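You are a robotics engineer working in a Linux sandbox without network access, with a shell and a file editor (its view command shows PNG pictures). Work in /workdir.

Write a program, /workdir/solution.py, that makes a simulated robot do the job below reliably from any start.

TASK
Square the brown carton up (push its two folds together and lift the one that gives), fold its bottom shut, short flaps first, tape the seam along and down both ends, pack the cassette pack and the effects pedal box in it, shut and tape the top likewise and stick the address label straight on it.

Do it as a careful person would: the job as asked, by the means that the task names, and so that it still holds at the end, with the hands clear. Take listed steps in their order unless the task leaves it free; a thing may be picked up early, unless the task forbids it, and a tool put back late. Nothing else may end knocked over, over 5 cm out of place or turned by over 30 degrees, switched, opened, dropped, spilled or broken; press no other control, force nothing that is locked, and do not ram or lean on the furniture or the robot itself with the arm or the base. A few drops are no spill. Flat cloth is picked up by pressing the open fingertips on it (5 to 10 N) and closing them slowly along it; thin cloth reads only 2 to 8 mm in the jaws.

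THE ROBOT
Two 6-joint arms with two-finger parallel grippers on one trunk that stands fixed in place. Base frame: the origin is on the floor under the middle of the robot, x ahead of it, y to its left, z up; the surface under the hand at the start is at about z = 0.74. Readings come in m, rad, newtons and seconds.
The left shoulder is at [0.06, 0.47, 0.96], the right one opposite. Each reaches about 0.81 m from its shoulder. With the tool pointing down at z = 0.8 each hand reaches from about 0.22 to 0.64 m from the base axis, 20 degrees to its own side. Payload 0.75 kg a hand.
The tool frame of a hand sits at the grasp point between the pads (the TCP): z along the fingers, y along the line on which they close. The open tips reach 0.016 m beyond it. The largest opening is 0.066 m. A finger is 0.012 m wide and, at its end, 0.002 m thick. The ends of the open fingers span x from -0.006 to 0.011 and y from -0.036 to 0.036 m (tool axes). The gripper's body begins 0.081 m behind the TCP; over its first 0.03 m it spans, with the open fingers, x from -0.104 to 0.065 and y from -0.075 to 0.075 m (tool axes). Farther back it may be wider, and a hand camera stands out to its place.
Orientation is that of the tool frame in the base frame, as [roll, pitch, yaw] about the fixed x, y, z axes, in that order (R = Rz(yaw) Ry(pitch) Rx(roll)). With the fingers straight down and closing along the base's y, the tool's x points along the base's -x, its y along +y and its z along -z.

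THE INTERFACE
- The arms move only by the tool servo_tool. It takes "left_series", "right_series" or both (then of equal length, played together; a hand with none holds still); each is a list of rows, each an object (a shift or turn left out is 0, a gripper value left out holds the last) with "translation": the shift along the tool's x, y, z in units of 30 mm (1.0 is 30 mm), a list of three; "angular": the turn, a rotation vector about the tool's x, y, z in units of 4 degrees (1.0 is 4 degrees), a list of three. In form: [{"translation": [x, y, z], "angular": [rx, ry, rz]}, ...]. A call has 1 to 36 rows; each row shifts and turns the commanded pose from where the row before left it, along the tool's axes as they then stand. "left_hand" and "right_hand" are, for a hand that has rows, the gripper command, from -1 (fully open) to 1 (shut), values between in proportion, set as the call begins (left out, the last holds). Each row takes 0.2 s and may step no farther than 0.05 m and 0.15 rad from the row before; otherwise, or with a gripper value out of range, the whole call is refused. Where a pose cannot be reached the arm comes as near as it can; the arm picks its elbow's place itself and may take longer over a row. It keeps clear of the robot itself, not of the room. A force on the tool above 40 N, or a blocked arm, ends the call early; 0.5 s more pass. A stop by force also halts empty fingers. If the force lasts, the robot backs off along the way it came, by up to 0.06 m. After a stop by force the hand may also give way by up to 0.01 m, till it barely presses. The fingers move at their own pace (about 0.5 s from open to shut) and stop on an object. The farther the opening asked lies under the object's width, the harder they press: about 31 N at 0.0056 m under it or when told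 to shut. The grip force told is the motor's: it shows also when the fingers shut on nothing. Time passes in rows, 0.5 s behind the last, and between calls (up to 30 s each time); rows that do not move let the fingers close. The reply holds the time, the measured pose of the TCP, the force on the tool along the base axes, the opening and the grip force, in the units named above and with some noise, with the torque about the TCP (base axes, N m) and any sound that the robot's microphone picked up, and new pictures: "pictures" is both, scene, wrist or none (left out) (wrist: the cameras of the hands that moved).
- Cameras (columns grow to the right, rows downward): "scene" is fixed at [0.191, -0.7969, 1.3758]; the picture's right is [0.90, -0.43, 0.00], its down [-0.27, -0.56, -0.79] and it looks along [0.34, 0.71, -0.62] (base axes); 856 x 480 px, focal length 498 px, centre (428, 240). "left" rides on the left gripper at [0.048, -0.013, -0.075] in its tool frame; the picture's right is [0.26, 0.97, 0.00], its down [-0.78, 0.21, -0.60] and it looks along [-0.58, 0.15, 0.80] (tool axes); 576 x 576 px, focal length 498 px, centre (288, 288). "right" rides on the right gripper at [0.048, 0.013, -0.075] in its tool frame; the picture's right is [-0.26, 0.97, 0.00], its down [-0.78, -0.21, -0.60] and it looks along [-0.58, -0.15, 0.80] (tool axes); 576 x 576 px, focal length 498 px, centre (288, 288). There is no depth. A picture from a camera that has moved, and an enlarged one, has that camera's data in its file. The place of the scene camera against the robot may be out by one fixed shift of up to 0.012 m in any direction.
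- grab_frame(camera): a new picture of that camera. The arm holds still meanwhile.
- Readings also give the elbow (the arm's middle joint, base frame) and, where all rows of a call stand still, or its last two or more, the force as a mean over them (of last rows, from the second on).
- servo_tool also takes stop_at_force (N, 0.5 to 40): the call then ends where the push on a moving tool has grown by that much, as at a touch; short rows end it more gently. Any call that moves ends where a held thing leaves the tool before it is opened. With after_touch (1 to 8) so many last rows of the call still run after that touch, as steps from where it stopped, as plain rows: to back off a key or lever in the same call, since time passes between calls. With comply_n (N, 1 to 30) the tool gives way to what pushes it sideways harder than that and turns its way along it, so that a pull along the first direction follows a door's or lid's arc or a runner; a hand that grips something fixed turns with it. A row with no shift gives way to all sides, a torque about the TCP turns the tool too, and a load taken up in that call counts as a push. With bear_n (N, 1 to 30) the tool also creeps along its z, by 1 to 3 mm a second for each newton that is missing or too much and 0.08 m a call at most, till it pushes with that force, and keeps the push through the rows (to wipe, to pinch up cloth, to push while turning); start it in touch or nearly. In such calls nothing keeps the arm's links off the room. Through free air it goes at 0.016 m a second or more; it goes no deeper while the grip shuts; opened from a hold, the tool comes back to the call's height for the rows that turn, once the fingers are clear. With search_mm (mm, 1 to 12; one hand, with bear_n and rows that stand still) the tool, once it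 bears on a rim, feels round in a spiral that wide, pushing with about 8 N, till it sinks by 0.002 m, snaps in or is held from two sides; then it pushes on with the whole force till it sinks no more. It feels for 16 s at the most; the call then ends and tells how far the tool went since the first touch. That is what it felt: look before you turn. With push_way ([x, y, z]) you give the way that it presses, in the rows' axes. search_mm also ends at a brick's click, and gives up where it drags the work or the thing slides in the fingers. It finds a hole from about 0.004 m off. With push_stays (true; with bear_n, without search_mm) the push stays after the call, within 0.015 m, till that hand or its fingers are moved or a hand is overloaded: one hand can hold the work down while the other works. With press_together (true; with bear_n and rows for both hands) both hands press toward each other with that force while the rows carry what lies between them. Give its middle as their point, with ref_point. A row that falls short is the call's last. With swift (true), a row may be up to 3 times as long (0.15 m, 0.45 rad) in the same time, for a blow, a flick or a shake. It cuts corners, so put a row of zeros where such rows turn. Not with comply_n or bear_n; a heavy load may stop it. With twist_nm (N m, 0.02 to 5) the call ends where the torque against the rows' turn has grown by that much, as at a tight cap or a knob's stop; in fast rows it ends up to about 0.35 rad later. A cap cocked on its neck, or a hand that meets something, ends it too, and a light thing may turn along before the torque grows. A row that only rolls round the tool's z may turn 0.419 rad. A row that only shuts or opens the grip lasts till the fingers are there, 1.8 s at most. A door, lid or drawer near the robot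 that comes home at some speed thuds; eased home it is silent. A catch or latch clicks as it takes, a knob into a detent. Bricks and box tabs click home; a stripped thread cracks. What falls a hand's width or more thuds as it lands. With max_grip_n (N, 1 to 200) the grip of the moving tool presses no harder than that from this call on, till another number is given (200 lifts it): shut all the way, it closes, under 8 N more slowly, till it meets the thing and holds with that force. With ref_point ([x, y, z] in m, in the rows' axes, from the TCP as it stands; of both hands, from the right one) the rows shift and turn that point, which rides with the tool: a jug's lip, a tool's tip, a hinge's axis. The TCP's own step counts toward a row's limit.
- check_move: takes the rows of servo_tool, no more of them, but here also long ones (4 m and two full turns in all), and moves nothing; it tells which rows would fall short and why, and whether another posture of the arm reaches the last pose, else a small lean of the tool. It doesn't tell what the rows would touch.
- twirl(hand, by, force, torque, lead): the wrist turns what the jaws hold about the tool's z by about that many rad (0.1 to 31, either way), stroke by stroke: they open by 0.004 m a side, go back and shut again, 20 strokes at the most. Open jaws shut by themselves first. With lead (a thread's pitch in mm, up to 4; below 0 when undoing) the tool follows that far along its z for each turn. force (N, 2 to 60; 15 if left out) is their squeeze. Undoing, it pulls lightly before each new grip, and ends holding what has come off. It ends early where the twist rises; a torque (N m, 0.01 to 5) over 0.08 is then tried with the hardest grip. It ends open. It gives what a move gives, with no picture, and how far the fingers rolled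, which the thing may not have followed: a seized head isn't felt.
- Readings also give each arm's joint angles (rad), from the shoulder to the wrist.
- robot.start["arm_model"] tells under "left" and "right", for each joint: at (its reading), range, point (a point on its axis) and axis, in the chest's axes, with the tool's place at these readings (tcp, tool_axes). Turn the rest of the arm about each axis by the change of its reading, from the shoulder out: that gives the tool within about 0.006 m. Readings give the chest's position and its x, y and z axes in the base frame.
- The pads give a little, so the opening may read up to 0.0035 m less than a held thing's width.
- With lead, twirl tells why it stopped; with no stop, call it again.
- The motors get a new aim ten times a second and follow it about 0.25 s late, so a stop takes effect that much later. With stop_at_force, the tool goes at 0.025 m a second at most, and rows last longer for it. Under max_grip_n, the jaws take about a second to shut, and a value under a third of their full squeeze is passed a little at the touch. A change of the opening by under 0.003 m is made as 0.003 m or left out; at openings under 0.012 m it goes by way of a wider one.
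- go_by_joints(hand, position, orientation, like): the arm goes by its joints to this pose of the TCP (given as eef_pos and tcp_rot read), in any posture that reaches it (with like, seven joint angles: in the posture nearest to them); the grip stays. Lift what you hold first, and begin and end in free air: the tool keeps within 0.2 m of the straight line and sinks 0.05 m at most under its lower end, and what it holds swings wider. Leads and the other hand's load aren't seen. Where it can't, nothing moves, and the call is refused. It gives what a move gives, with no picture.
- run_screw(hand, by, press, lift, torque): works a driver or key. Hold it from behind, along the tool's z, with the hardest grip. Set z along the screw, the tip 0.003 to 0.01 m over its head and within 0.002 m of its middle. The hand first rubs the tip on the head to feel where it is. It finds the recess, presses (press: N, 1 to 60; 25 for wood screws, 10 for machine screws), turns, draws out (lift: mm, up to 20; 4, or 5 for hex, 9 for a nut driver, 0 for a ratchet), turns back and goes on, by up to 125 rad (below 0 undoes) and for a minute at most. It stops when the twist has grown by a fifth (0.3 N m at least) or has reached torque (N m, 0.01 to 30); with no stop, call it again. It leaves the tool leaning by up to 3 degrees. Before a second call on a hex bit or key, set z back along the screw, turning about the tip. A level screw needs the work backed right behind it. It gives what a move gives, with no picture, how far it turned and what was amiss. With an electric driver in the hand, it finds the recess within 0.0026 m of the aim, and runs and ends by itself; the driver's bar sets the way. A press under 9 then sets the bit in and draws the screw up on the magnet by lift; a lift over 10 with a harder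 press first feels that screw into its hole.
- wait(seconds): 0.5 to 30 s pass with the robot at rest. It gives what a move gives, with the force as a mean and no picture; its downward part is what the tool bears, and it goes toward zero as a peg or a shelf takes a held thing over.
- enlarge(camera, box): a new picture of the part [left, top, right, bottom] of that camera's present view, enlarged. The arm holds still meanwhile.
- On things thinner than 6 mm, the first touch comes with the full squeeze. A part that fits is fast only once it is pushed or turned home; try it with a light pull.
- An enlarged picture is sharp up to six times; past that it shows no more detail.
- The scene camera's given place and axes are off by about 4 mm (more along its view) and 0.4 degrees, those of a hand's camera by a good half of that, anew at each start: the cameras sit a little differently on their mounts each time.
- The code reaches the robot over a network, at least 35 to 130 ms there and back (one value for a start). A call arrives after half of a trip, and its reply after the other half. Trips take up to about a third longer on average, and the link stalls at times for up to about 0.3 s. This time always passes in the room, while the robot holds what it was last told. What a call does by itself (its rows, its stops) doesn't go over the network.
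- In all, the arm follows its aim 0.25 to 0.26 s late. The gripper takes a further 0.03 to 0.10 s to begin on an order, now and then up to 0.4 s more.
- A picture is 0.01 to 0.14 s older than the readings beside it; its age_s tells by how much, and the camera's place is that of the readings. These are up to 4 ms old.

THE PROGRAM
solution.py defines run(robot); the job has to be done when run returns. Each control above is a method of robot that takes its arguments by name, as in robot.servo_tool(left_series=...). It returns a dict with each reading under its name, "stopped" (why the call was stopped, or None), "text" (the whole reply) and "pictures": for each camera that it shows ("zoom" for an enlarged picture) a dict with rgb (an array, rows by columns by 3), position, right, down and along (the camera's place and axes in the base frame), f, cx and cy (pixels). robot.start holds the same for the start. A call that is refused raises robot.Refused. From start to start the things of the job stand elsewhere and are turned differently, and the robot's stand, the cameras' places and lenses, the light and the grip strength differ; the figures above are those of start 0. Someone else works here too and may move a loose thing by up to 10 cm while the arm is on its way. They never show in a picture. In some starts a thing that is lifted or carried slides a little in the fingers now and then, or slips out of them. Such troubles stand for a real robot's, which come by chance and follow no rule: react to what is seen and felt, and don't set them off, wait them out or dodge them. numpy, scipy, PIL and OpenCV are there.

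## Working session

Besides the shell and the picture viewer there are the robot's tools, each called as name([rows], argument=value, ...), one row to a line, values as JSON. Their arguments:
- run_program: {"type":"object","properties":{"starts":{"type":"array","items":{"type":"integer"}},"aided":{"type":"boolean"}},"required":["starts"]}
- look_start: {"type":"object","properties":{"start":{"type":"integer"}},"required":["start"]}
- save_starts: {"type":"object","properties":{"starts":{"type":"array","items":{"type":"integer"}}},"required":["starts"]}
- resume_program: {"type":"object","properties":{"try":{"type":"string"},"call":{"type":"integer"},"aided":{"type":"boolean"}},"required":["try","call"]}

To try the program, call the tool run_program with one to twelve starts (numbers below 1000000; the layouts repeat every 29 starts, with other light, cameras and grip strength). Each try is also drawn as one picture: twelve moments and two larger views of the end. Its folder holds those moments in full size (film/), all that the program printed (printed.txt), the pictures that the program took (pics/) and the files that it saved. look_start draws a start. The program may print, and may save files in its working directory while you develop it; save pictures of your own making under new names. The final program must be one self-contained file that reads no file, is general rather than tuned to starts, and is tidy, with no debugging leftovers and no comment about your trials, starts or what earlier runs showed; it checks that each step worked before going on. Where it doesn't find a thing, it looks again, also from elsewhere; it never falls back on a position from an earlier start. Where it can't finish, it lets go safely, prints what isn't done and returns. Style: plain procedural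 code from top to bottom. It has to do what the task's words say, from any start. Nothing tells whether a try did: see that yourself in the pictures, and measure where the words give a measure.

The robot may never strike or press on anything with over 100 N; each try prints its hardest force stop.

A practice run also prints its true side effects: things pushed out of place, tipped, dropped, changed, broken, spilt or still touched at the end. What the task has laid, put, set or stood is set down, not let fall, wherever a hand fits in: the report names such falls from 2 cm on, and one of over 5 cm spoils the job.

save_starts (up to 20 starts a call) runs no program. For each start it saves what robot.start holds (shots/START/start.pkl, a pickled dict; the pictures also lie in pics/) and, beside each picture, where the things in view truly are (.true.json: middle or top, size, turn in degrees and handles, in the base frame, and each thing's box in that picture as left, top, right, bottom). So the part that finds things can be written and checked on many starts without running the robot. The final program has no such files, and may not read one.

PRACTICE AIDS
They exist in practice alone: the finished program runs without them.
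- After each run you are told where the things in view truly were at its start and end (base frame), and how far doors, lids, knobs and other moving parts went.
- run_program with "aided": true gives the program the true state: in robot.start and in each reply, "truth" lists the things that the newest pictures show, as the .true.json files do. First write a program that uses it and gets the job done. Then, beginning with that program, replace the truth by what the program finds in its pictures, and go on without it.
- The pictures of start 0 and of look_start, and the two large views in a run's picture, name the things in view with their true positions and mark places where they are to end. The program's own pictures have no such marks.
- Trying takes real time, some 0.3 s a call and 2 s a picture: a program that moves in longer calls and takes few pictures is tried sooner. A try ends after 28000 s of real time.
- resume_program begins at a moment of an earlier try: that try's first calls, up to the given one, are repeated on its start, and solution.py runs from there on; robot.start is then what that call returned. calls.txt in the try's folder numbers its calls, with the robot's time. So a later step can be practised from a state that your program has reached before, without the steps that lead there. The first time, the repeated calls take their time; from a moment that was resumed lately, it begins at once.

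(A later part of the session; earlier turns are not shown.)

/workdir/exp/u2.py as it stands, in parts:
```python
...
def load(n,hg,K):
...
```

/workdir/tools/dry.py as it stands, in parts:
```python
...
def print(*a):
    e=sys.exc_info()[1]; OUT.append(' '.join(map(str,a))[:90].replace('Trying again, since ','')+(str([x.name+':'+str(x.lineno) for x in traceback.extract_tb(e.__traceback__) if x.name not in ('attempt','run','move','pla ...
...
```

```bash
cd /workdir; sed -n 2074,2078p solution.py; grep -nE "^\[(16[5-9]|17[0-9]|18[0-4])\]" runs/113_start31/verbose.txt | cut -c1-260 | head -60; cat x/dev.py x/hooks.py x/dev2.py | head -130
```

```text
    pose, S.contact[RIGHT] = S.pose[CARTON], vec(0, -0.034, TIP)
    move(RIGHT, moved(lifting(pose, 0, 0.165), UP * 0.01), step=0.01)
    off = feel(RIGHT, lifting(pose, 0, 0.165), -UP * 4)
    move(RIGHT, (*moved(lifting(pose, 0, 0.162), off), -UP), (*moved(lifting(pose, 0, 0.136), off), -UP), step=0.004)
    move(RIGHT, *lifting_arc(pose, 0, 55), step=0.006)
51:[165]       see carton [   0.483   -0.06  -108.146] err [ 3.4  1.6 -0.1] q0.27
52:[166]     pin_lower_flap 2044 l [ 0.333 -0.033  0.763] lag [-1.   0.4 -2. ] F [0. 0. 0.] [-2.  2.  3.] w 0.0
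53:[166]    > feel left
54:[167]     feel 437 l [ 0.332 -0.032  0.753] lag [-0.3 -0.9 -1.5] F [ 0.  0. -4.] [-5. 10.  9.] w 0.0
55:[168]     feel 444 l [ 0.332 -0.032  0.753] lag [-0.3 -1.  -0.1] F [ 0.  0. -4.] [ 2. -2. -0.] w 0.0
56:[168]       feel left [0.  0.  1.5] lag [-0.3 -1.  -0.1]
57:[169]     pin_lower_flap 2046 l [ 0.338 -0.034  0.759] lag [-0.  -0.7 -0.2] F [0. 0. 0.] [-3.  4.  3.] w 0.0
58:[170]     settle 464 l [ 0.338 -0.034  0.759] lag [-0.2 -0.5 -0.2] F [0. 0. 0.] [-4.  4.  2.] w 0.0
59:[171]     pin_lower_flap 2048 l [ 0.355 -0.042  0.757] lag [ 0.4  0.7 -1.5] F [0. 0. 0.] [-2.  4.  2.] w 0.0
60:[172]     pin_lower_flap 2049 l [ 0.355 -0.041  0.756] lag [ 0.5  0.5 -0.1] F [ 0.  0. -7.] [-1.  1.  9.] w 0.0
61:[172]   > lift_fold
62:[173]     approach 529 r [ 0.336 -0.659  1.042] lag [ 1.6 -1.1 -0.4] F [0. 0. 0.] [ 2. -2.  0.] w 66.0
63:[175]    > look_again carton right
64:[177]       see carton [   0.49    -0.064 -110.151] err [ 1.9  1.8 -0.2] q0.28
65:[178]     lift_fold 2075 r [ 0.379 -0.302  0.787] lag [2.2 0.4 0.2] F [0. 0. 0.] [-1. -0.  3.] w 66.0
66:[178]    > feel right
67:[179]     feel 437 r [ 0.378 -0.302  0.776] lag [3.2 0.  1.1] F [ 0.  0. -4.] [-4. -3.  7.] w 65.8
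68:[180]     feel 444 r [ 0.378 -0.302  0.776] lag [ 3.3 -0.   0. ] F [ 0.  0. -4.] [-5. -1.  6.] w 65.8
69:[180]       feel right [ 0.   0.  -1.1] lag [ 3.3 -0.   0. ]
70:[181]   !! servo_tool stopped in row 7 (right hand): the force on the tool passed its limit 
71:[181]     lift_fold 2077 r [ 0.387 -0.297  0.776] lag [0. 0. 0.] F [0. 0. 0.] [-5. -5.  9.] w 65.3
72:[181]    TROUBLE a hand met something ['lift_fold:2077', 'move:411', 'play:2601', 'play:395', 'was_stopped:361']
73:[181]  > let_go
74:[182]     let_go 1955 l [ 0.356 -0.041  0.756] lag [ 0.2 -0.3  0.2] F [0. 0. 0.] [0. 1. 2.] w 0.0
75:[183]     let_go 1955 r [ 0.386 -0.297  0.776] lag [ 0.7  0.8 -0.2] F [0. 0. 0.] [ 1.  1. -2.] w 65.8
76:[184]     let_go 1969 l [ 0.357 -0.043  0.76 ] lag [-1.3  1.3 -4.2] F [0. 0. 0.] [0. 1. 4.] w 19.4
# ======== development wrapper
import pickle,base64,traceback,time,sys
np.set_printoptions(precision=3,suppress=True,linewidth=220)
D=SimpleNamespace(n=0,T={},Tn={},last={},depth=0,pics=0)
_log=open('log.txt','w',buffering=1); _v=open('verbose.txt','w',buffering=1)
def log(*a): print(f'[{D.n}]',*a,file=_log); print(f'[{D.n}]',*a,file=_v)
def vlog(*a): print(f'[{D.n}]',*a,file=_v)
def state():
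    d={k:v for k,v in vars(S).items() if k not in ('robot',)}
    if 'reply' in d: d['reply']={k:v for k,v in d['reply'].items() if k not in ('pictures','truth','arm_model')}
    if 'scene' in d: d['scene']=SimpleNamespace(**{**vars(d['scene']),'rgb':None})
    return d
def restore(d,robot):
    vars(S).clear(); vars(S).update(d); S.robot=robot; S.scene.rgb=np.zeros((480,856,3),np.uint8)
    vars(S).setdefault("gripped",{h:0 for h in HANDS}); S.taped=set(vars(S).get("taped",[])); vars(S).setdefault("way_out",{}); vars(S).setdefault("heard","")
class Proxy:
    def __init__(s,robot): s.rb=robot; s.start=robot.start; s.Refused=robot.Refused; s.f=open('rec.pkl','wb'); s.note(robot.start)
    def note(s,r):
        if r.get('truth'):
            D.last={t['name']:t for t in r['truth']}; D.T.update(D.last); D.Tn.update({k:D.n for k in D.last})
    def __getattr__(s,name):
        f=getattr(s.rb,name)
        def g(**k):
            D.n+=1
            try: r=f(**k)
            except s.Refused as e: vlog('  refused',name,e); raise
            s.note(r)
            rr={a:b for a,b in r.items() if a!='pictures'}; rr['pictures']={a:{**b,'rgb':cv2.imencode('.png',b['rgb'],[cv2.IMWRITE_PNG_COMPRESSION,1])[1]} for a,b in (r.get('pictures') or {}).items()}
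            pickle.dump(('reply',D.n,name,rr),s.f); s.f.flush()
            ex=[l for l in r['text'].split('\n') if l.startswith('heard') or 'out of reach' in l]
            if ex or r.get('stopped'): (vlog if (not r.get('stopped') and all(set(x[6:].replace(',',' ').split())<={'rip'} for x in ex)) else log)('  !!',name,(r.get('stopped') or '')[:70],*[x[:130] for x in ex])
            return r
        return g
def _snap(name):
    f=globals()[name]
    def g(*a,**k):
        try: pickle.dump(('call',D.n,name,pickle.dumps((a,k,state(),D.T))),S.robot.f)
        except Exception as e: pickle.dump(('call',D.n,name,pickle.dumps(((),{},state(),D.T))),S.robot.f)
        S.robot.f.flush(); quiet=name in QUIET
        (vlog if quiet else log)(' '*D.depth+'>',name,*[x for x in a if isinstance(x,(str,int,float))]); D.depth+=1
        try: r=f(*a,**k)
        except Trouble as e:
            if not getattr(e,'seen',0): e.seen=1; log(' '*D.depth+'TROUBLE',e,[x.name+':'+str(x.lineno) for x in traceback.extract_tb(e.__traceback__) if x.name!='g'])
            raise
        finally: D.depth-=1
        if name in AFTER: r=AFTER[name](r,*a,**k)
        return r
    globals()[name]=g
_play=play
def play(paths,*a,**k):
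    try: return _play(paths,*a,**k)
    finally:
        fr=[x for x in traceback.extract_stack()[:-1] if x.name not in ('move','grip','press','shift','g')][-1]
        for h in paths: vlog('   ',fr.name,fr.lineno,h[0],where(h)[0],'lag',(lag(h)*1000).round(1),'F',S.force[h].round(0),vec(S.reply[h+'_contact_force']).round(0),'w',round(S.width[h]*1000,1))
QUIET=set(); AFTER={}; TRACE=[]
TN={'carton':'brown carton','cassette pack':'cassette pack','effects pedal box':'effects pedal box','label':'address label','tape gun':'red tape gun'}
def tpose(name):
    t=D.T.get(TN[name]); return None if t is None else vec(*t['centre'][:2],t['yaw']-(90 if name==LABEL else 0))
def tc():
    t=D.last.get('brown carton'); s=f"{t['centre']} yaw {t['yaw']} tilt {t['tilt']}" if t else '-'
    return s+' '+' '.join(''.join(w[0] for w in n.split()[2:4])+'='+str(round(x['now'])) for n,x in sorted(D.last.items()) if 'now' in x)
def snap(c,r=0.22,tag=''): v=close_up(c,r); log('   T',tag,tc()); return v
TRACE='''calibrate solve_calibration survey choose_site lay_out carry pin_lower_flap lift_fold square_up stand_up recentre pinch_wall fold_end_a fold_end_b fold_near_flap hold_shut take_gun get_ready_to_tape run_tape put_gun_back
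turn_over bring_near pack take_label stick_label let_go check_table open_carton shut_and_tape pack_goods label_carton tape_seam look_again look_at_carton locate opening_angle see_gun feel pick set_down'''.split()
QUIET={'look_again','look_at_carton','opening_angle','see_gun','feel','pick','set_down','solve_calibration'}
_fit=fit
def fit(*a,**k): r=_fit(*a,**k); D.q=r[2]; return r
_bfit=best_fit
def best_fit(*a,**k): r=_bfit(*a,**k); D.q=r[2]; return r
def _cal(r,*a): log('  off',np.degrees(r[0][LEFT]).round(1),np.degrees(r[0][RIGHT]).round(1)); return r
def perr(name):
    t=tpose(name); x=S.pose[name]
    return '?' if t is None else vec((x[0]-t[0])*1000,(x[1]-t[1])*1000,wrap(x[2]-t[2],180 if name in GOODS else 360)).round(1)
def _look(r,name,*a): log('      see',name[:8],S.pose[name],'err',perr(name),f'q{D.q:.2f}'); return r
def tcs():
    t=D.last.get('brown carton'); x=S.pose[CARTON]
    if not t: return '-'
    g=lambda k:round(D.last['brown carton '+k]['now']) if 'brown carton '+k in D.last else None
    end='bottom' if len(x)==4 or S.rim==BOTTOM_UP else 'top'
    c=vec(t['centre'][:2]); k=180 if len(x)>4 else 360
    if len(x)>4: y=heading(x[2]-90)[:2]; e=c-x[:2]; e=e-y*np.sign(e@y)*HALF_SHORT if abs(e@y)>0.04 else e
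    else: e=c-x[:2]
    return f"err {(-e*1000).round(0)} {wrap(x[2]-t['yaw'],k):.0f} z{t['centre'][2]} tilt{t['tilt']} lw{g('left wall')} "+(' '.join(f"{w[0]}{g(w+' '+end+' flap')}" for w in ('front','left','back','right')) if len(x)>4 else '')
def _lc(r,*a,**k): x=S.pose[CARTON]; log('      carton',x[:2],x[2:].round(0),f'q{D.q:.2f}',tcs()); return r
def _oa(r,*a): log('      angle',r and round(r,1),'over',round(S.over_fold,1),f'q{D.q:.2f}',tcs()); return r
def _gun(r):
    t=D.last.get('red tape gun'); p,R=where(RIGHT)
    log('      gun psi',np.degrees(np.arctan2(S.gun[1][2,0],abs(S.gun[1][0,0]))).round(1),(S.contact[RIGHT]*1000).round(),f'q{D.q:.2f}','err',t and ((p+R@S.gun[0]-t['centre'])*1000).round()); return r
def _feel(r,h,*a,**k): log('      feel',h,(r*1000).round(1),'lag',(lag(h)*1000).round(1)); return r
def _site(r): log('      site',S.site,'edges',round(S.near_edge,3),round(S.left_edge,3),*[f'{n[:3]} {perr(n)}' for n in TN]); return r
AFTER.update(solve_calibration=_cal,look_again=_look,look_at_carton=_lc,opening_angle=_oa,see_gun=_gun,feel=_feel,choose_site=_site)
def _val(tag):
    def f(r,*a,**k): log('      ',tag,np.round(np.array(r,float),2)); return r
    return f
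AFTER.update(tape_shares=_val('tape'),is_packed=_val('packed')); TRACE+=['tape_shares','is_packed']; QUIET|={'tape_shares','is_packed'}
AFTER.update(label_on_carton=lambda r:(log('       label',vec(r)*vec(1000,1000,1)),r)[1]); TRACE+=['label_on_carton']; QUIET|={'label_on_carton'}
_gu=give_up
def give_up(): log('GAVE',traceback.format_exc()[-900:] if not isinstance(sys.exc_info()[1],Trouble) else ''); _gu()
_np=new_place
def new_place(name,zone,use=None): r=_np(name,zone,use); log('      place',name[:3],use and use.__name__,round(r[0]*1000),r[1]); return r
_ls=label_skew
def label_skew(): r=_ls(); log('      skew',r); return r
for _n in TRACE:
    if _n in globals(): _snap(_n)
_run=globals().get('dev_run') or run
def run(robot):
    t=time.process_time(); p=Proxy(robot)
    if RESUME:
        D.n,blob=pickle.loads(base64.b64decode(RESUME)); D.args,_,d,D.T=pickle.loads(blob); restore(d,p)
    try: _run(p)
    except Trouble as e: log("GAVE UP",e)
    except Exception: log(traceback.format_exc()[-700:])
    try: pickle.dump(('call',D.n,'END',pickle.dumps(((),{},state(),D.T))),p.f); p.f.flush()
    except Exception: pass
    log('END cpu',round(time.process_time()-t))
```

```bash
cd /workdir; grep -n "" runs/113_start32/log.txt | sed -n '/open_carton/,$p' | head -40 | cut -c1-200; echo; for r in 113_start29 113_start34 111_start30 111_start78 111_start42 111_start74; do echo $r; grep -A9 "> pin_lower_flap" runs/$r/log.txt | cut -c1-150; done
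```

```text
11:[134] > open_carton
12:[134]  > square_up
13:[134]   > lay_out
14:[134]       place eff None 27 [  0.402   0.107 -72.798]
15:[134]    > carry effects pedal box
16:[139]       see effects  [  0.517   0.033 -55.559] err [ 4.4 -2.3 -0.6] q0.48
17:[155]       see effects  [  0.402   0.105 -72.928] err [ 4.6 -1.6 -0.9] q0.52
18:[162]       see carton [   0.488   -0.191 -100.553] err [ 2.4 -1.7 -0.6] q0.33
19:[167]       see carton [   0.48    -0.158 -120.778] err [ 3.3 -2.4 -0.8] q0.33
20:[169]   > pin_lower_flap
21:[174]       see carton [   0.48    -0.158 -120.595] err [ 2.7 -1.7 -0.6] q0.34
22:[177]       feel left [0.  0.  1.2] lag [ 2.4  0.8 -0.2]
23:[182]   > lift_fold
24:[187]       see carton [   0.486   -0.164 -121.999] err [ 2.7 -2.1  0. ] q0.33
25:[190]       feel right [ 0.  0. -0.] lag [1.4 1.4 0. ]
26:[191]   !! servo_tool stopped in row 5 (right hand): the force on the tool passed its limit 
27:[191]    TROUBLE a hand met something ['lift_fold:2077', 'move:411', 'play:2601', 'play:395', 'was_stopped:361']
28:[191]  > let_go
29:[203]  > check_table
30:[205]       see carton [   0.494   -0.174 -122.609] err [ 2.7 -0.9 -0.6] q0.33
31:[205]  > square_up
32:[205]   > lay_out
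33:[210]       see carton [   0.493   -0.175 -122.955] err [ 2.5 -1.8 -1. ] q0.33
34:[215]       see carton [   0.482   -0.162 -122.298] err [ 3.3 -2.2 -0.3] q0.33
35:[217]   > pin_lower_flap
36:[222]       see carton [   0.482   -0.162 -122.301] err [ 3.5 -1.7 -0.3] q0.34
37:[225]       feel left [0.  0.  1.2] lag [ 1.2  0.1 -0.6]
38:[231]   > lift_fold
39:[236]       see carton [   0.488   -0.168 -123.507] err [ 3.3 -1.1 -0.5] q0.32
40:[239]       feel right [ 0.   0.  -0.1] lag [1.8 0.1 0.1]
41:[240]   !! servo_tool stopped in row 4 (right hand): the force on the tool passed its limit 
42:[240]    TROUBLE a hand met something ['lift_fold:2077', 'move:411', 'play:2601', 'play:395', 'was_stopped:361']
43:[240]  > let_go
44:[252]  > check_table
45:[254]       see carton [   0.497   -0.179 -124.017] err [ 2.8 -2.  -0. ] q0.33
46:[254]  > square_up
47:[254]   > lay_out
48:[259]       see carton [   0.497   -0.179 -124.279] err [ 2.6 -2.3 -0.3] q0.33
49:[264]       see carton [   0.482   -0.157 -122.575] err [ 3.8 -2.4 -0.6] q0.34
50:[266]   > pin_lower_flap

113_start29
[190]   > pin_lower_flap
[196]       see carton [   0.447   -0.191 -117.571] err [5.8 0.7 0.4] q0.29
[199]       feel left [0.  0.  4.7] lag [ 1.1 -0.6 -0.1]
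[206]   > lift_fold
[211]       see carton [   0.451   -0.195 -118.658] err [6.5 0.5 0.3] q0.26
[214]       feel right [0.  0.  1.5] lag [ 1.5  0.5 -0.2]
[217]       angle 55.2 over 120 q0.25 err [6. 2.] 1 z0.742 tilt0 lw54 
[221]       angle 75.4 over 120 q0.25 err [6. 3.] 0 z0.742 tilt0 lw75 
[225]       angle 90.1 over 129.5 q0.28 err [4. 0.] -0 z0.742 tilt0 lw89 
[232]       carton [ 0.453 -0.191] [-118.   89.] q0.29 err [6. 3.] 1 z0.742 tilt0 lw89 
113_start34
[177]   > pin_lower_flap
[182]       see carton [   0.469   -0.118 -114.479] err [-3.3  4.7  0.5] q0.34
[185]       feel left [ 0.   0.  -1.3] lag [ 0.2 -0.1 -0. ]
[191]   > lift_fold
[196]       see carton [   0.473   -0.122 -115.151] err [-3.   4.9 -0.2] q0.29
[199]       feel right [ 0.   0.  -1.5] lag [1.5 0.2 0.2]
[202]       angle 56.3 over 120 q0.32 err [-2.  6.] 0 z0.743 tilt0 lw55 
[206]       angle 74.6 over 120 q0.27 err [-2.  6.] 0 z0.742 tilt0 lw75 
[210]       angle 91.5 over 130.0 q0.31 err [-5. -0.] 0 z0.742 tilt0 lw89 
[216]       carton [ 0.471 -0.127] [-115.   92.] q0.29 err [-5. -1.] 0 z0.742 tilt0 lw89 
111_start30
[205]   > pin_lower_flap
[205]    TROUBLE a place is out of reach of the left hand ['pin_lower_flap:2022', 'reach_for:1843', 'approach:527']
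[205]  > let_go
[207]  > check_table
[209]       see carton [  0.389  -0.126 -62.301] err [3.6 1.7 0.7] q0.34
[209]  > square_up
[209]   > lay_out
[214]       see carton [  0.389  -0.127 -62.174] err [3.9 1.3 0.8] q0.31
[219]       see carton [  0.383  -0.123 -67.682] err [3.2 1.5 0.3] q0.32
[223]       see carton [  0.383  -0.123 -67.364] err [3.3 1.5 0.6] q0.31
--
[239]   > pin_lower_flap
[239]    TROUBLE a place is out of reach of the left hand ['pin_lower_flap:2022', 'reach_for:1843', 'approach:527']
[239]  > let_go
[241]  > check_table
[243]       see carton [  0.42   -0.106 -77.081] err [ 3.6  2.6 -0.1] q0.32
[243]  > square_up
[243]   > lay_out
[248]       see carton [  0.419  -0.107 -77.13 ] err [ 3.4  1.8 -0.1] q0.31
[253]       see carton [  0.439  -0.098 -81.826] err [2.7 1.9 0.2] q0.30
[257]       see carton [  0.439  -0.098 -82.033] err [ 3.4  1.6 -0. ] q0.30
--
[273]   > pin_lower_flap
[279]       see carton [  0.454  -0.09  -86.606] err [2.5 1.  0.4] q0.31
[282]       feel left [0. 0. 2.] lag [ 1.7 -0.4 -0.1]
[287]   > lift_fold
[292]       see carton [  0.46   -0.091 -87.963] err [2.9 2.3 0. ] q0.32
[295]       feel right [ 0.   0.  -1.6] lag [0.9 1.3 0.5]
[298]       angle 56.7 over 120 q0.29 err [4. 3.] 0 z0.742 tilt0 lw55 
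[302]       angle 73.7 over 120 q0.28 err [4. 2.] 0 z0.742 tilt0 lw73 
[306]       angle 89.7 over 130.6 q0.28 err [ 3. -1.] 0 z0.742 tilt0 lw88 
[313]       carton [ 0.461 -0.093] [-88.  90.] q0.27 err [ 3. -1.] 0 z0.742 tilt0 lw88 
111_start78
[173]   > pin_lower_flap
[179]       see carton [   0.432   -0.183 -113.871] err [-0.7  1.5  0.1] q0.32
[182]       feel left [0. 0. 2.] lag [ 1.6 -0.2 -0.2]
[187]   > lift_fold
[192]       see carton [   0.44    -0.187 -115.515] err [-1.1  0.8  0.5] q0.30
[195]       feel right [0.  0.  0.6] lag [ 2.   0.9 -0.1]
[198]       angle 55.1 over 120 q0.28 err [-0.  2.] -0 z0.742 tilt0 lw54 
[202]       angle 76.2 over 120 q0.28 err [-0.  3.] -0 z0.742 tilt0 lw76 
[206]       angle 89.2 over 129.0 q0.30 err [-2.  1.] -0 z0.742 tilt0 lw88 
[213]       carton [ 0.44  -0.187] [-115.   89.] q0.31 err [-2.  0.] -0 z0.742 tilt0 lw88 
111_start42
[177]   > pin_lower_flap
[183]       see carton [   0.439   -0.156 -109.776] err [ 3.8 -0.4  0.2] q0.37
[186]       feel left [0.  0.  2.1] lag [ 0.6 -0.6 -0. ]
[190]   > lift_fold
[195]       see carton [   0.445   -0.159 -110.659] err [3.5 0.5 0.3] q0.31
[198]       feel right [0.  0.  0.5] lag [1.  0.8 0.1]
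[201]       angle 55.8 over 120 q0.31 err [4. 1.] 0 z0.742 tilt0 lw55 
[205]       angle 75.6 over 120 q0.31 err [4. 2.] 1 z0.742 tilt0 lw75 
[209]       angle 89.3 over 129.4 q0.32 err [ 3. -1.] 1 z0.742 tilt0 lw89 
[218]       carton [ 0.446 -0.157] [-110.   88.] q0.31 err [4. 1.] 1 z0.742 tilt0 lw89 
111_start74
[146]   > pin_lower_flap
[152]       see carton [   0.459   -0.22  -126.855] err [4.8 5.4 1.1] q0.33
[155]       feel left [0.  0.  0.6] lag [ 0.7 -0.3 -0.1]
[160]   > lift_fold
[165]       see carton [   0.463   -0.224 -128.345] err [6.5 5.4 0.7] q0.31
[168]       feel right [ 0.   0.  -0.2] lag [-0.4 -0.3  1. ]
[171]       angle 55.0 over 120 q0.28 err [7. 8.] 1 z0.742 tilt0 lw55 
[175]       angle 77.8 over 120 q0.31 err [3. 4.] 1 z0.742 tilt0 lw76 
[179]       angle 87.0 over 127.9 q0.30 err [2. 2.] 1 z0.742 tilt0 lw85 
[183]       angle 85.1 over 129.8 q0.29 err [ 9. 10.] 1 z0.742 tilt0 lw87 
```

```bash
cd /workdir; cat tools/rp.py; python3 - <<'E'
import pickle,glob
for run,ns in (('113_start31',(180,181)),('113_start32',(190,191))):
    f=open(f'/workdir/runs/{run}/rec.pkl','rb')
    try:
        while True:
            x=pickle.load(f)
            if x[0]=='reply' and x[1] in ns: print(run,x[1],x[3]['text'][:1500],'\n')
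    except EOFError: pass
E
grep -n "" runs/113_start31/calls.txt | sed -n 176,184p | cut -c1-700
```

```text
# offline replay helpers
import glob,pickle,json,os,sys,time
exec(''.join(open(f).read() for f in sorted(glob.glob('/workdir/f/*.py'))))
np.set_printoptions(precision=3,suppress=True,linewidth=220)
def records(run):
    f=open(glob.glob(f'/workdir/runs/{run}*')[0]+'/rec.pkl','rb'); out=[]
    try:
        while True: out.append(pickle.load(f))
    except (EOFError,pickle.UnpicklingError): pass
    return out
def decode(r): return {**r,'pictures':{a:{**b,'rgb':cv2.imdecode(b['rgb'],1)} for a,b in r['pictures'].items()}}
class Done(Exception): pass
class Replay:
    class Refused(Exception): pass
    def __init__(s,recs,n): s.r={x[1]:x for x in recs if x[0]=='reply'}; s.n=n; s.T={}
    def __getattr__(s,name):
        def g(**k):
            s.n+=1; s.k=k
            if s.n not in s.r or s.r[s.n][2]!=name: raise Done(f'{s.n} {name}')
            r=decode(s.r[s.n][3]); s.T.update({t['name']:t for t in r.get('truth',[])}); return r
        return g
def at(recs,name,k=0):
    x=[x for x in recs if x[0]=='call' and x[2]==name][k]; a,kw,d,T=pickle.loads(x[3])
    vars(S).clear(); vars(S).update(d); vars(S).setdefault('heard',''); S.robot=Replay(recs,x[1]); S.robot.T=T; S.scene.rgb=np.zeros((480,856,3),np.uint8); return a,kw
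def save(p,rgb): cv2.imwrite(p,np.ascontiguousarray(rgb[:,:,::-1]))
def tile(ims,cols,w,path='/workdir/view/a.png'):
    ims=[cv2.resize(i,(w,int(i.shape[0]*w/i.shape[1])),interpolation=cv2.INTER_AREA) for i in ims]; rows=[]
    for k in range(0,len(ims),cols):
        r=ims[k:k+cols]; H=max(i.shape[0] for i in r); rows.append(np.hstack([np.pad(i,((0,H-i.shape[0]),(0,0),(0,0))) for i in r]+[np.zeros((H,w*(cols-len(r)),3),np.uint8)]))
    save(path,np.vstack(rows))
TN={'carton':'brown carton','cassette pack':'cassette pack','effects pedal box':'effects pedal box','label':'address label','tape gun':'red tape gun'}
def tpose(T,name):
    t=T.get(TN[name])
    return None if t is None else vec(*t['centre'][:2],t['yaw']-(90 if name==LABEL else 0))
def perr(x,t,name):
    if x is None or t is None: return None
    return vec((x[0]-t[0])*1000,(x[1]-t[1])*1000,wrap(x[2]-t[2],180 if name in GOODS else 360)).round(1)
def draw(view,shape,x,name,col=(0,255,0),im=None):
    im=np.ascontiguousarray(view.rgb.copy()) if im is None else im; e=cut_up(shape,x)(x); v=visible(view,e.mean(1),shape(x)[0],name)
    for a,b in project(view,e[v]): cv2.line(im,tuple((a*16).astype(int).tolist()),tuple(((a+(b-a)*0.6)*16).astype(int).tolist()),col,1,cv2.LINE_AA,4)
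    return im
def start_state(n):
    st=pickle.load(open(f'/workdir/shots/{n}/start.pkl','rb')); vars(S).clear(); S.rng=np.random.default_rng(0)
    for name in 'q width goal sent force way trim bend carried load contact rest pose held gripped way_out'.split(): setattr(S,name,{})
    S.offset={h:np.zeros(6) for h in HANDS}; S.camera_error={c:np.zeros(6) for c in (SCENE,LEFT,RIGHT)}; S.things={'wall':[block(np.zeros(3),np.eye(3),(0.95,-2,0),(2,2,2))]}; S.gap=0.015; S.heard=''; S.taped=set()
    take_readings(st); S.scene=view_of(st['pictures'][SCENE],SCENE)
    for h in HANDS: take_up(h); aim_here(h)
    T={}; S.table_tint={SCENE:table_tint([S.scene])}; note_leaflet(find_leaflet(S.scene)); S.near_edge,S.left_edge=table_edges(S.scene)
    for c in ('left','right','scene'): T.update({t['name']:t for t in json.load(open(f'/workdir/shots/{n}/pics/000_{c}.true.json'))['things']})
    return st,T
113_start31 180 time_s: 255.6
left_eef_pos: [0.369, -0.0273, 0.7519]
left_tcp_rot: [-2.381, -0.065, -2.133]
left_contact_force: [-0.7, -0.5, 7.5]
left_torque: [0.0, -0.15, 0.06]
left_width: 0.0
left_gripper_force: 26.0
left_joint angles: [1.127, 0.824, 0.0, 1.588, 1.656, -0.337, 0.377]
left_elbow: [0.172, 0.235, 1.12]
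right_eef_pos: [0.3715, -0.2948, 0.7775]
right_tcp_rot: [2.267, -0.028, 2.824]
right_contact_force: [-5.2, -0.8, 6.0]
right_torque: [-0.14, 0.14, -0.04]
right_width: 0.0658
right_gripper_force: 0.1
right_joint angles: [0.106, 0.492, 0.0, 2.398, 1.754, 0.803, -1.211]
right_elbow: [0.253, -0.449, 1.196]
right joints allow a turn about the tool's z of: [4.189, -1.745]
chest position: [-0.0002, -0.0001, 0.9601]
chest axes: [[1.0, 0.0, 0.0002], [0.0, 1.0, 0.0], [-0.0002, 0.0, 1.0]] 

113_start31 181 time_s: 257.6
left_eef_pos: [0.3692, -0.0276, 0.7522]
left_tcp_rot: [-2.377, -0.066, -2.133]
left_contact_force: [1.0, -0.7, 0.5]
left_torque: [-0.05, 0.14, -0.12]
left_width: 0.0
left_gripper_force: 25.4
left_joint angles: [1.127, 0.824, 0.0, 1.588, 1.646, -0.337, 0.387]
left_elbow: [0.172, 0.235, 1.12]
right_eef_pos: [0.3806, -0.2894, 0.7772]
right_tcp_rot: [2.271, -0.039, 2.788]
right_contact_force: [-5.4, -5.2, 8.7]
right_torque: [-0.36, 0.21, -0.12]
right_width: 0.0653
right_gripper_force: 0.0
right_joint angles: [0.129, 0.497, 0.0, 2.377, 1.787, 0.782, -1.178]
right_elbow: [0.254, -0.4451, 1.1949]
right joints allow a turn about the tool's z of: [4.189, -1.745]
chest position: [-0.0002, -0.0001, 0.9601]
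chest axes: [[1.0, 0.0001, 0.0003], [-0.0001, 1.0, 0.0], [-0.0003, 0.0, 1.0]]
stops so far: 1, the hardest at 47 N
stopped in row 7 (right hand): the force on the tool passed its limit at 47 N (the readings are from after the stop); the commanded pose is now the measured one 

113_start32 190 time_s: 266.9
left_eef_pos: [0.3626, -0.11, 0.7537]
left_tcp_rot: [-2.339, -0.032, -2.437]
left_contact_force: [0.1, -0.9, 6.7]
left_mean force: [0.21, -1.22, 6.57]
left_torque: [0.01, -0.06, 0.07]
left_width: 0.0
left_gripper_force: 25.7
left_joint angles: [1.145, 0.967, 0.0, 1.285, 2.091, -0.204, -0.312]
left_elbow: [0.176, 0.2141, 1.081]
right_eef_pos: [0.3361, -0.3777, 0.7782]
right_tcp_rot: [2.257, -0.03, 2.529]
right_contact_force: [-12.2, -9.7, 21.1]
right_mean force: [-12.05, -8.96, 21.25]
right_torque: [-0.7, 0.74, 0.05]
right_width: 0.0653
right_gripper_force: 0.1
right_joint angles: [-0.188, 0.449, 0.0, 2.66, 1.944, 0.873, -1.492]
right_elbow: [0.2409, -0.5039, 1.2041]
right joints allow a turn about the tool's z of: [4.538, -1.571]
chest position: [-0.0006, -0.0001, 0.96]
chest axes: [[1.0, 0.0, 0.0005], [0.0, 1.0, 0.0], [-0.0005, 0.0, 1.0]] 

113_start32 191 time_s: 268.3
left_eef_pos: [0.3623, -0.1102, 0.7538]
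left_tcp_rot: [-2.339, -0.032, -2.437]
left_contact_force: [-1.8, 3.0, 4.1]
left_torque: [-0.17, 0.04, -0.06]
left_width: 0.0
left_gripper_force: 25.9
left_joint angles: [1.145, 0.967, 0.0, 1.285, 2.089, -0.204, -0.311]
left_elbow: [0.176, 0.2141, 1.081]
right_eef_pos: [0.3369, -0.378, 0.7782]
right_tcp_rot: [2.257, -0.049, 2.51]
right_contact_force: [-3.8, -2.4, 8.0]
right_torque: [-0.34, 0.22, -0.04]
right_width: 0.0653
right_gripper_force: 0.0
right_joint angles: [-0.188, 0.449, 0.0, 2.66, 1.948, 0.873, -1.468]
right_elbow: [0.2409, -0.5041, 1.2049]
right joints allow a turn about the tool's z of: [4.538, -1.571]
chest position: [-0.0003, -0.0, 0.96]
chest axes: [[1.0, 0.0001, 0.0003], [-0.0001, 1.0, -0.0001], [-0.0003, 0.0001, 1.0]]
stops so far: 1, the hardest at 48 N
stopped in row 5 (right hand): the force on the tool passed its limit at 48 N (the readings are from after the stop); the commanded pose is now the measured one 

176:176 255.6 s servo_tool
177:177 257.6 s servo_tool
178:178 258.5 s servo_tool
179:179 259.5 s servo_tool
180:180 260.6 s servo_tool
181:181 261.8 s servo_tool
182:182 263.0 s servo_tool
183:183 263.9 s servo_tool
184:184 265.1 s servo_tool
```

```bash
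cd /workdir; python3 - <<'E'
import glob,re
for d in sorted(glob.glob('/workdir/runs/1*')):
    try: L=open(d+'/verbose.txt').read().split('\n')
    except: continue
    for i,l in enumerate(L):
        if '> lift_fold' in l:
            out=[x for x in L[i:i+16] if re.search(r'(feel \d+ r|lift_fold \d+ r)',x)][1:5]
            print(d[-12:]); print('\n'.join(x[:130] for x in out[1:])); break
E
```

```text
/106_start13
[243]     feel 423 r [ 0.328 -0.396  0.778] lag [1.  0.1 0.1] F [ 0.  0. -4.] [-7. -1. 10.] w 65.0
[244]     lift_fold 1958 r [ 0.342 -0.373  0.778] lag [-2.2  4.2 -0.1] F [ 0.  0. -1.] [-7. -8. 14.] w 65.4
[245]     lift_fold 1959 r [ 0.36  -0.316  0.887] lag [0.8 2.3 1.1] F [0. 0. 0.] [-1. -2. -5.] w 66.0
/106_start16
[158]     feel 423 r [ 0.291 -0.418  0.776] lag [ 1.4 -0.8  0.5] F [ 0.  0. -4.] [-1.  2.  4.] w 66.1
[159]     lift_fold 1958 r [ 0.309 -0.398  0.776] lag [1.4 1.4 1.1] F [ 0.  0. -1.] [-4. -4. -4.] w 66.1
[160]     lift_fold 1959 r [ 0.345 -0.351  0.886] lag [0.9 1.  1.6] F [0. 0. 0.] [-2. -3. -5.] w 66.1
/106_start20
[206]     feel 423 r [ 0.291 -0.417  0.778] lag [ 0.7  0.7 -0.2] F [ 0.  0. -4.] [-5. -3.  4.] w 65.5
[207]     lift_fold 1958 r [ 0.306 -0.393  0.779] lag [-0.3  1.5 -0.9] F [ 0.  0. -1.] [-3. -2. -3.] w 65.9
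[208]     lift_fold 1959 r [ 0.334 -0.342  0.885] lag [1.1 1.2 2.5] F [0. 0. 0.] [-1. -2. -4.] w 65.9
/107_start42
[224]     feel 444 r [ 0.338 -0.396  0.778] lag [0.6 0.6 0.1] F [ 0.  0. -4.] [-4. -1.  7.] w 65.1
[225]     lift_fold 2038 r [ 0.35  -0.373  0.778] lag [-2.   5.3 -0.4] F [ 0.  0. -1.] [-6. -9. 12.] w 65.5
[226]     lift_fold 2039 r [ 0.369 -0.315  0.887] lag [-0.2  2.1  0.7] F [0. 0. 0.] [-0. -2. -5.] w 65.9
/107_start45
[170]     feel 444 r [ 0.295 -0.417  0.776] lag [ 1.1 -0.5  0.4] F [ 0.  0. -4.] [-2.  0.  4.] w 66.0
[171]     lift_fold 2038 r [ 0.314 -0.395  0.777] lag [-0.5  0.6 -0.1] F [ 0.  0. -1.] [-3. -2. -3.] w 66.0
[172]     lift_fold 2039 r [ 0.348 -0.348  0.887] lag [0.7 0.6 1.3] F [0. 0. 0.] [-1. -2. -4.] w 66.0
/107_start49
[199]     feel 444 r [ 0.313 -0.416  0.778] lag [ 0.7  0.6 -0.1] F [ 0.  0. -4.] [-5. -2.  6.] w 65.0
[200]     lift_fold 2038 r [ 0.327 -0.392  0.779] lag [-2.6  3.9 -1.3] F [ 0.  0. -1.] [-3. -2.  0.] w 66.0
[201]     lift_fold 2039 r [ 0.346 -0.337  0.885] lag [1.  2.3 3.2] F [0. 0. 0.] [-1. -3. -5.] w 66.0
/111_start30
[295]     feel 444 r [ 0.448 -0.353  0.775] lag [0.9 1.3 0.5] F [ 0.  0. -4.] [-5. -1.  5.] w 65.8
[296]     lift_fold 2057 r [ 0.448 -0.326  0.775] lag [0.3 3.1 0.6] F [ 0.  0. -1.] [ 4. -3. -3.] w 66.0
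[297]     lift_fold 2058 r [ 0.446 -0.267  0.884] lag [0.  2.8 3.9] F [0. 0. 0.] [ 0. -2. -5.] w 66.0
/111_start42
[198]     feel 444 r [ 0.333 -0.396  0.778] lag [1.  0.8 0.1] F [ 0.  0. -4.] [-6. -5.  8.] w 65.1
[199]     lift_fold 2057 r [ 0.345 -0.372  0.778] lag [-0.4  4.  -0.6] F [ 0.  0. -1.] [-2. -3.  4.] w 65.9
[200]     lift_fold 2058 r [ 0.365 -0.316  0.886] lag [-0.2  2.8  1.6] F [0. 0. 0.] [-0. -2. -4.] w 65.9
/111_start74
[168]     feel 444 r [ 0.287 -0.415  0.776] lag [-0.4 -0.3  1. ] F [ 0.  0. -4.] [-1.  1.  4.] w 66.0
[169]     lift_fold 2057 r [ 0.304 -0.394  0.777] lag [ 0.2  1.1 -0.4] F [ 0.  0. -1.] [-4. -2. -6.] w 66.0
[170]     lift_fold 2058 r [ 0.341 -0.348  0.886] lag [0.1 1.2 1.7] F [0. 0. 0.] [-0. -4. -6.] w 66.0
/111_start78
[195]     feel 444 r [ 0.308 -0.414  0.778] lag [ 2.   0.9 -0.1] F [ 0.  0. -4.] [-5. -2.  4.] w 65.5
[196]     lift_fold 2057 r [ 0.324 -0.389  0.779] lag [-1.5  2.3 -0.7] F [ 0.  0. -1.] [-3. -1.  1.] w 66.0
[197]     lift_fold 2058 r [ 0.346 -0.336  0.885] lag [1.3 2.1 2.9] F [0. 0. 0.] [-0. -2. -5.] w 66.0
/113_start29
[214]     feel 444 r [ 0.308 -0.414  0.779] lag [ 1.5  0.5 -0.2] F [ 0.  0. -4.] [-2. -2.  4.] w 65.3
[215]     lift_fold 2077 r [ 0.323 -0.39   0.78 ] lag [ 0.2  2.1 -0.7] F [ 0.  0. -1.] [-4. -2.  0.] w 66.1
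[216]     lift_fold 2078 r [ 0.35  -0.338  0.886] lag [1.7 1.2 2.2] F [0. 0. 0.] [-2. -3. -5.] w 66.1
/113_start31
[180]     feel 444 r [ 0.378 -0.302  0.776] lag [ 3.3 -0.   0. ] F [ 0.  0. -4.] [-5. -1.  6.] w 65.8
[181]     lift_fold 2077 r [ 0.387 -0.297  0.776] lag [0. 0. 0.] F [0. 0. 0.] [-5. -5.  9.] w 65.3
/113_start32
[190]     feel 444 r [ 0.329 -0.376  0.777] lag [1.4 1.4 0. ] F [ 0.  0. -4.] [-12. -10.  21.] w 65.3
[191]     lift_fold 2077 r [ 0.33  -0.376  0.777] lag [0. 0. 0.] F [0. 0. 0.] [-4. -2.  8.] w 65.3
/113_start34
[199]     feel 444 r [ 0.343 -0.349  0.776] lag [1.5 0.2 0.2] F [ 0.  0. -4.] [-5. -2.  7.] w 65.8
[200]     lift_fold 2077 r [ 0.356 -0.327  0.776] lag [0.1 4.1 0.3] F [ 0.  0. -1.] [-6. -8. 10.] w 65.7
[201]     lift_fold 2078 r [ 0.38  -0.272  0.885] lag [1.6 2.  3.1] F [0. 0. 0.] [-2. -1. -6.] w 66.0
```

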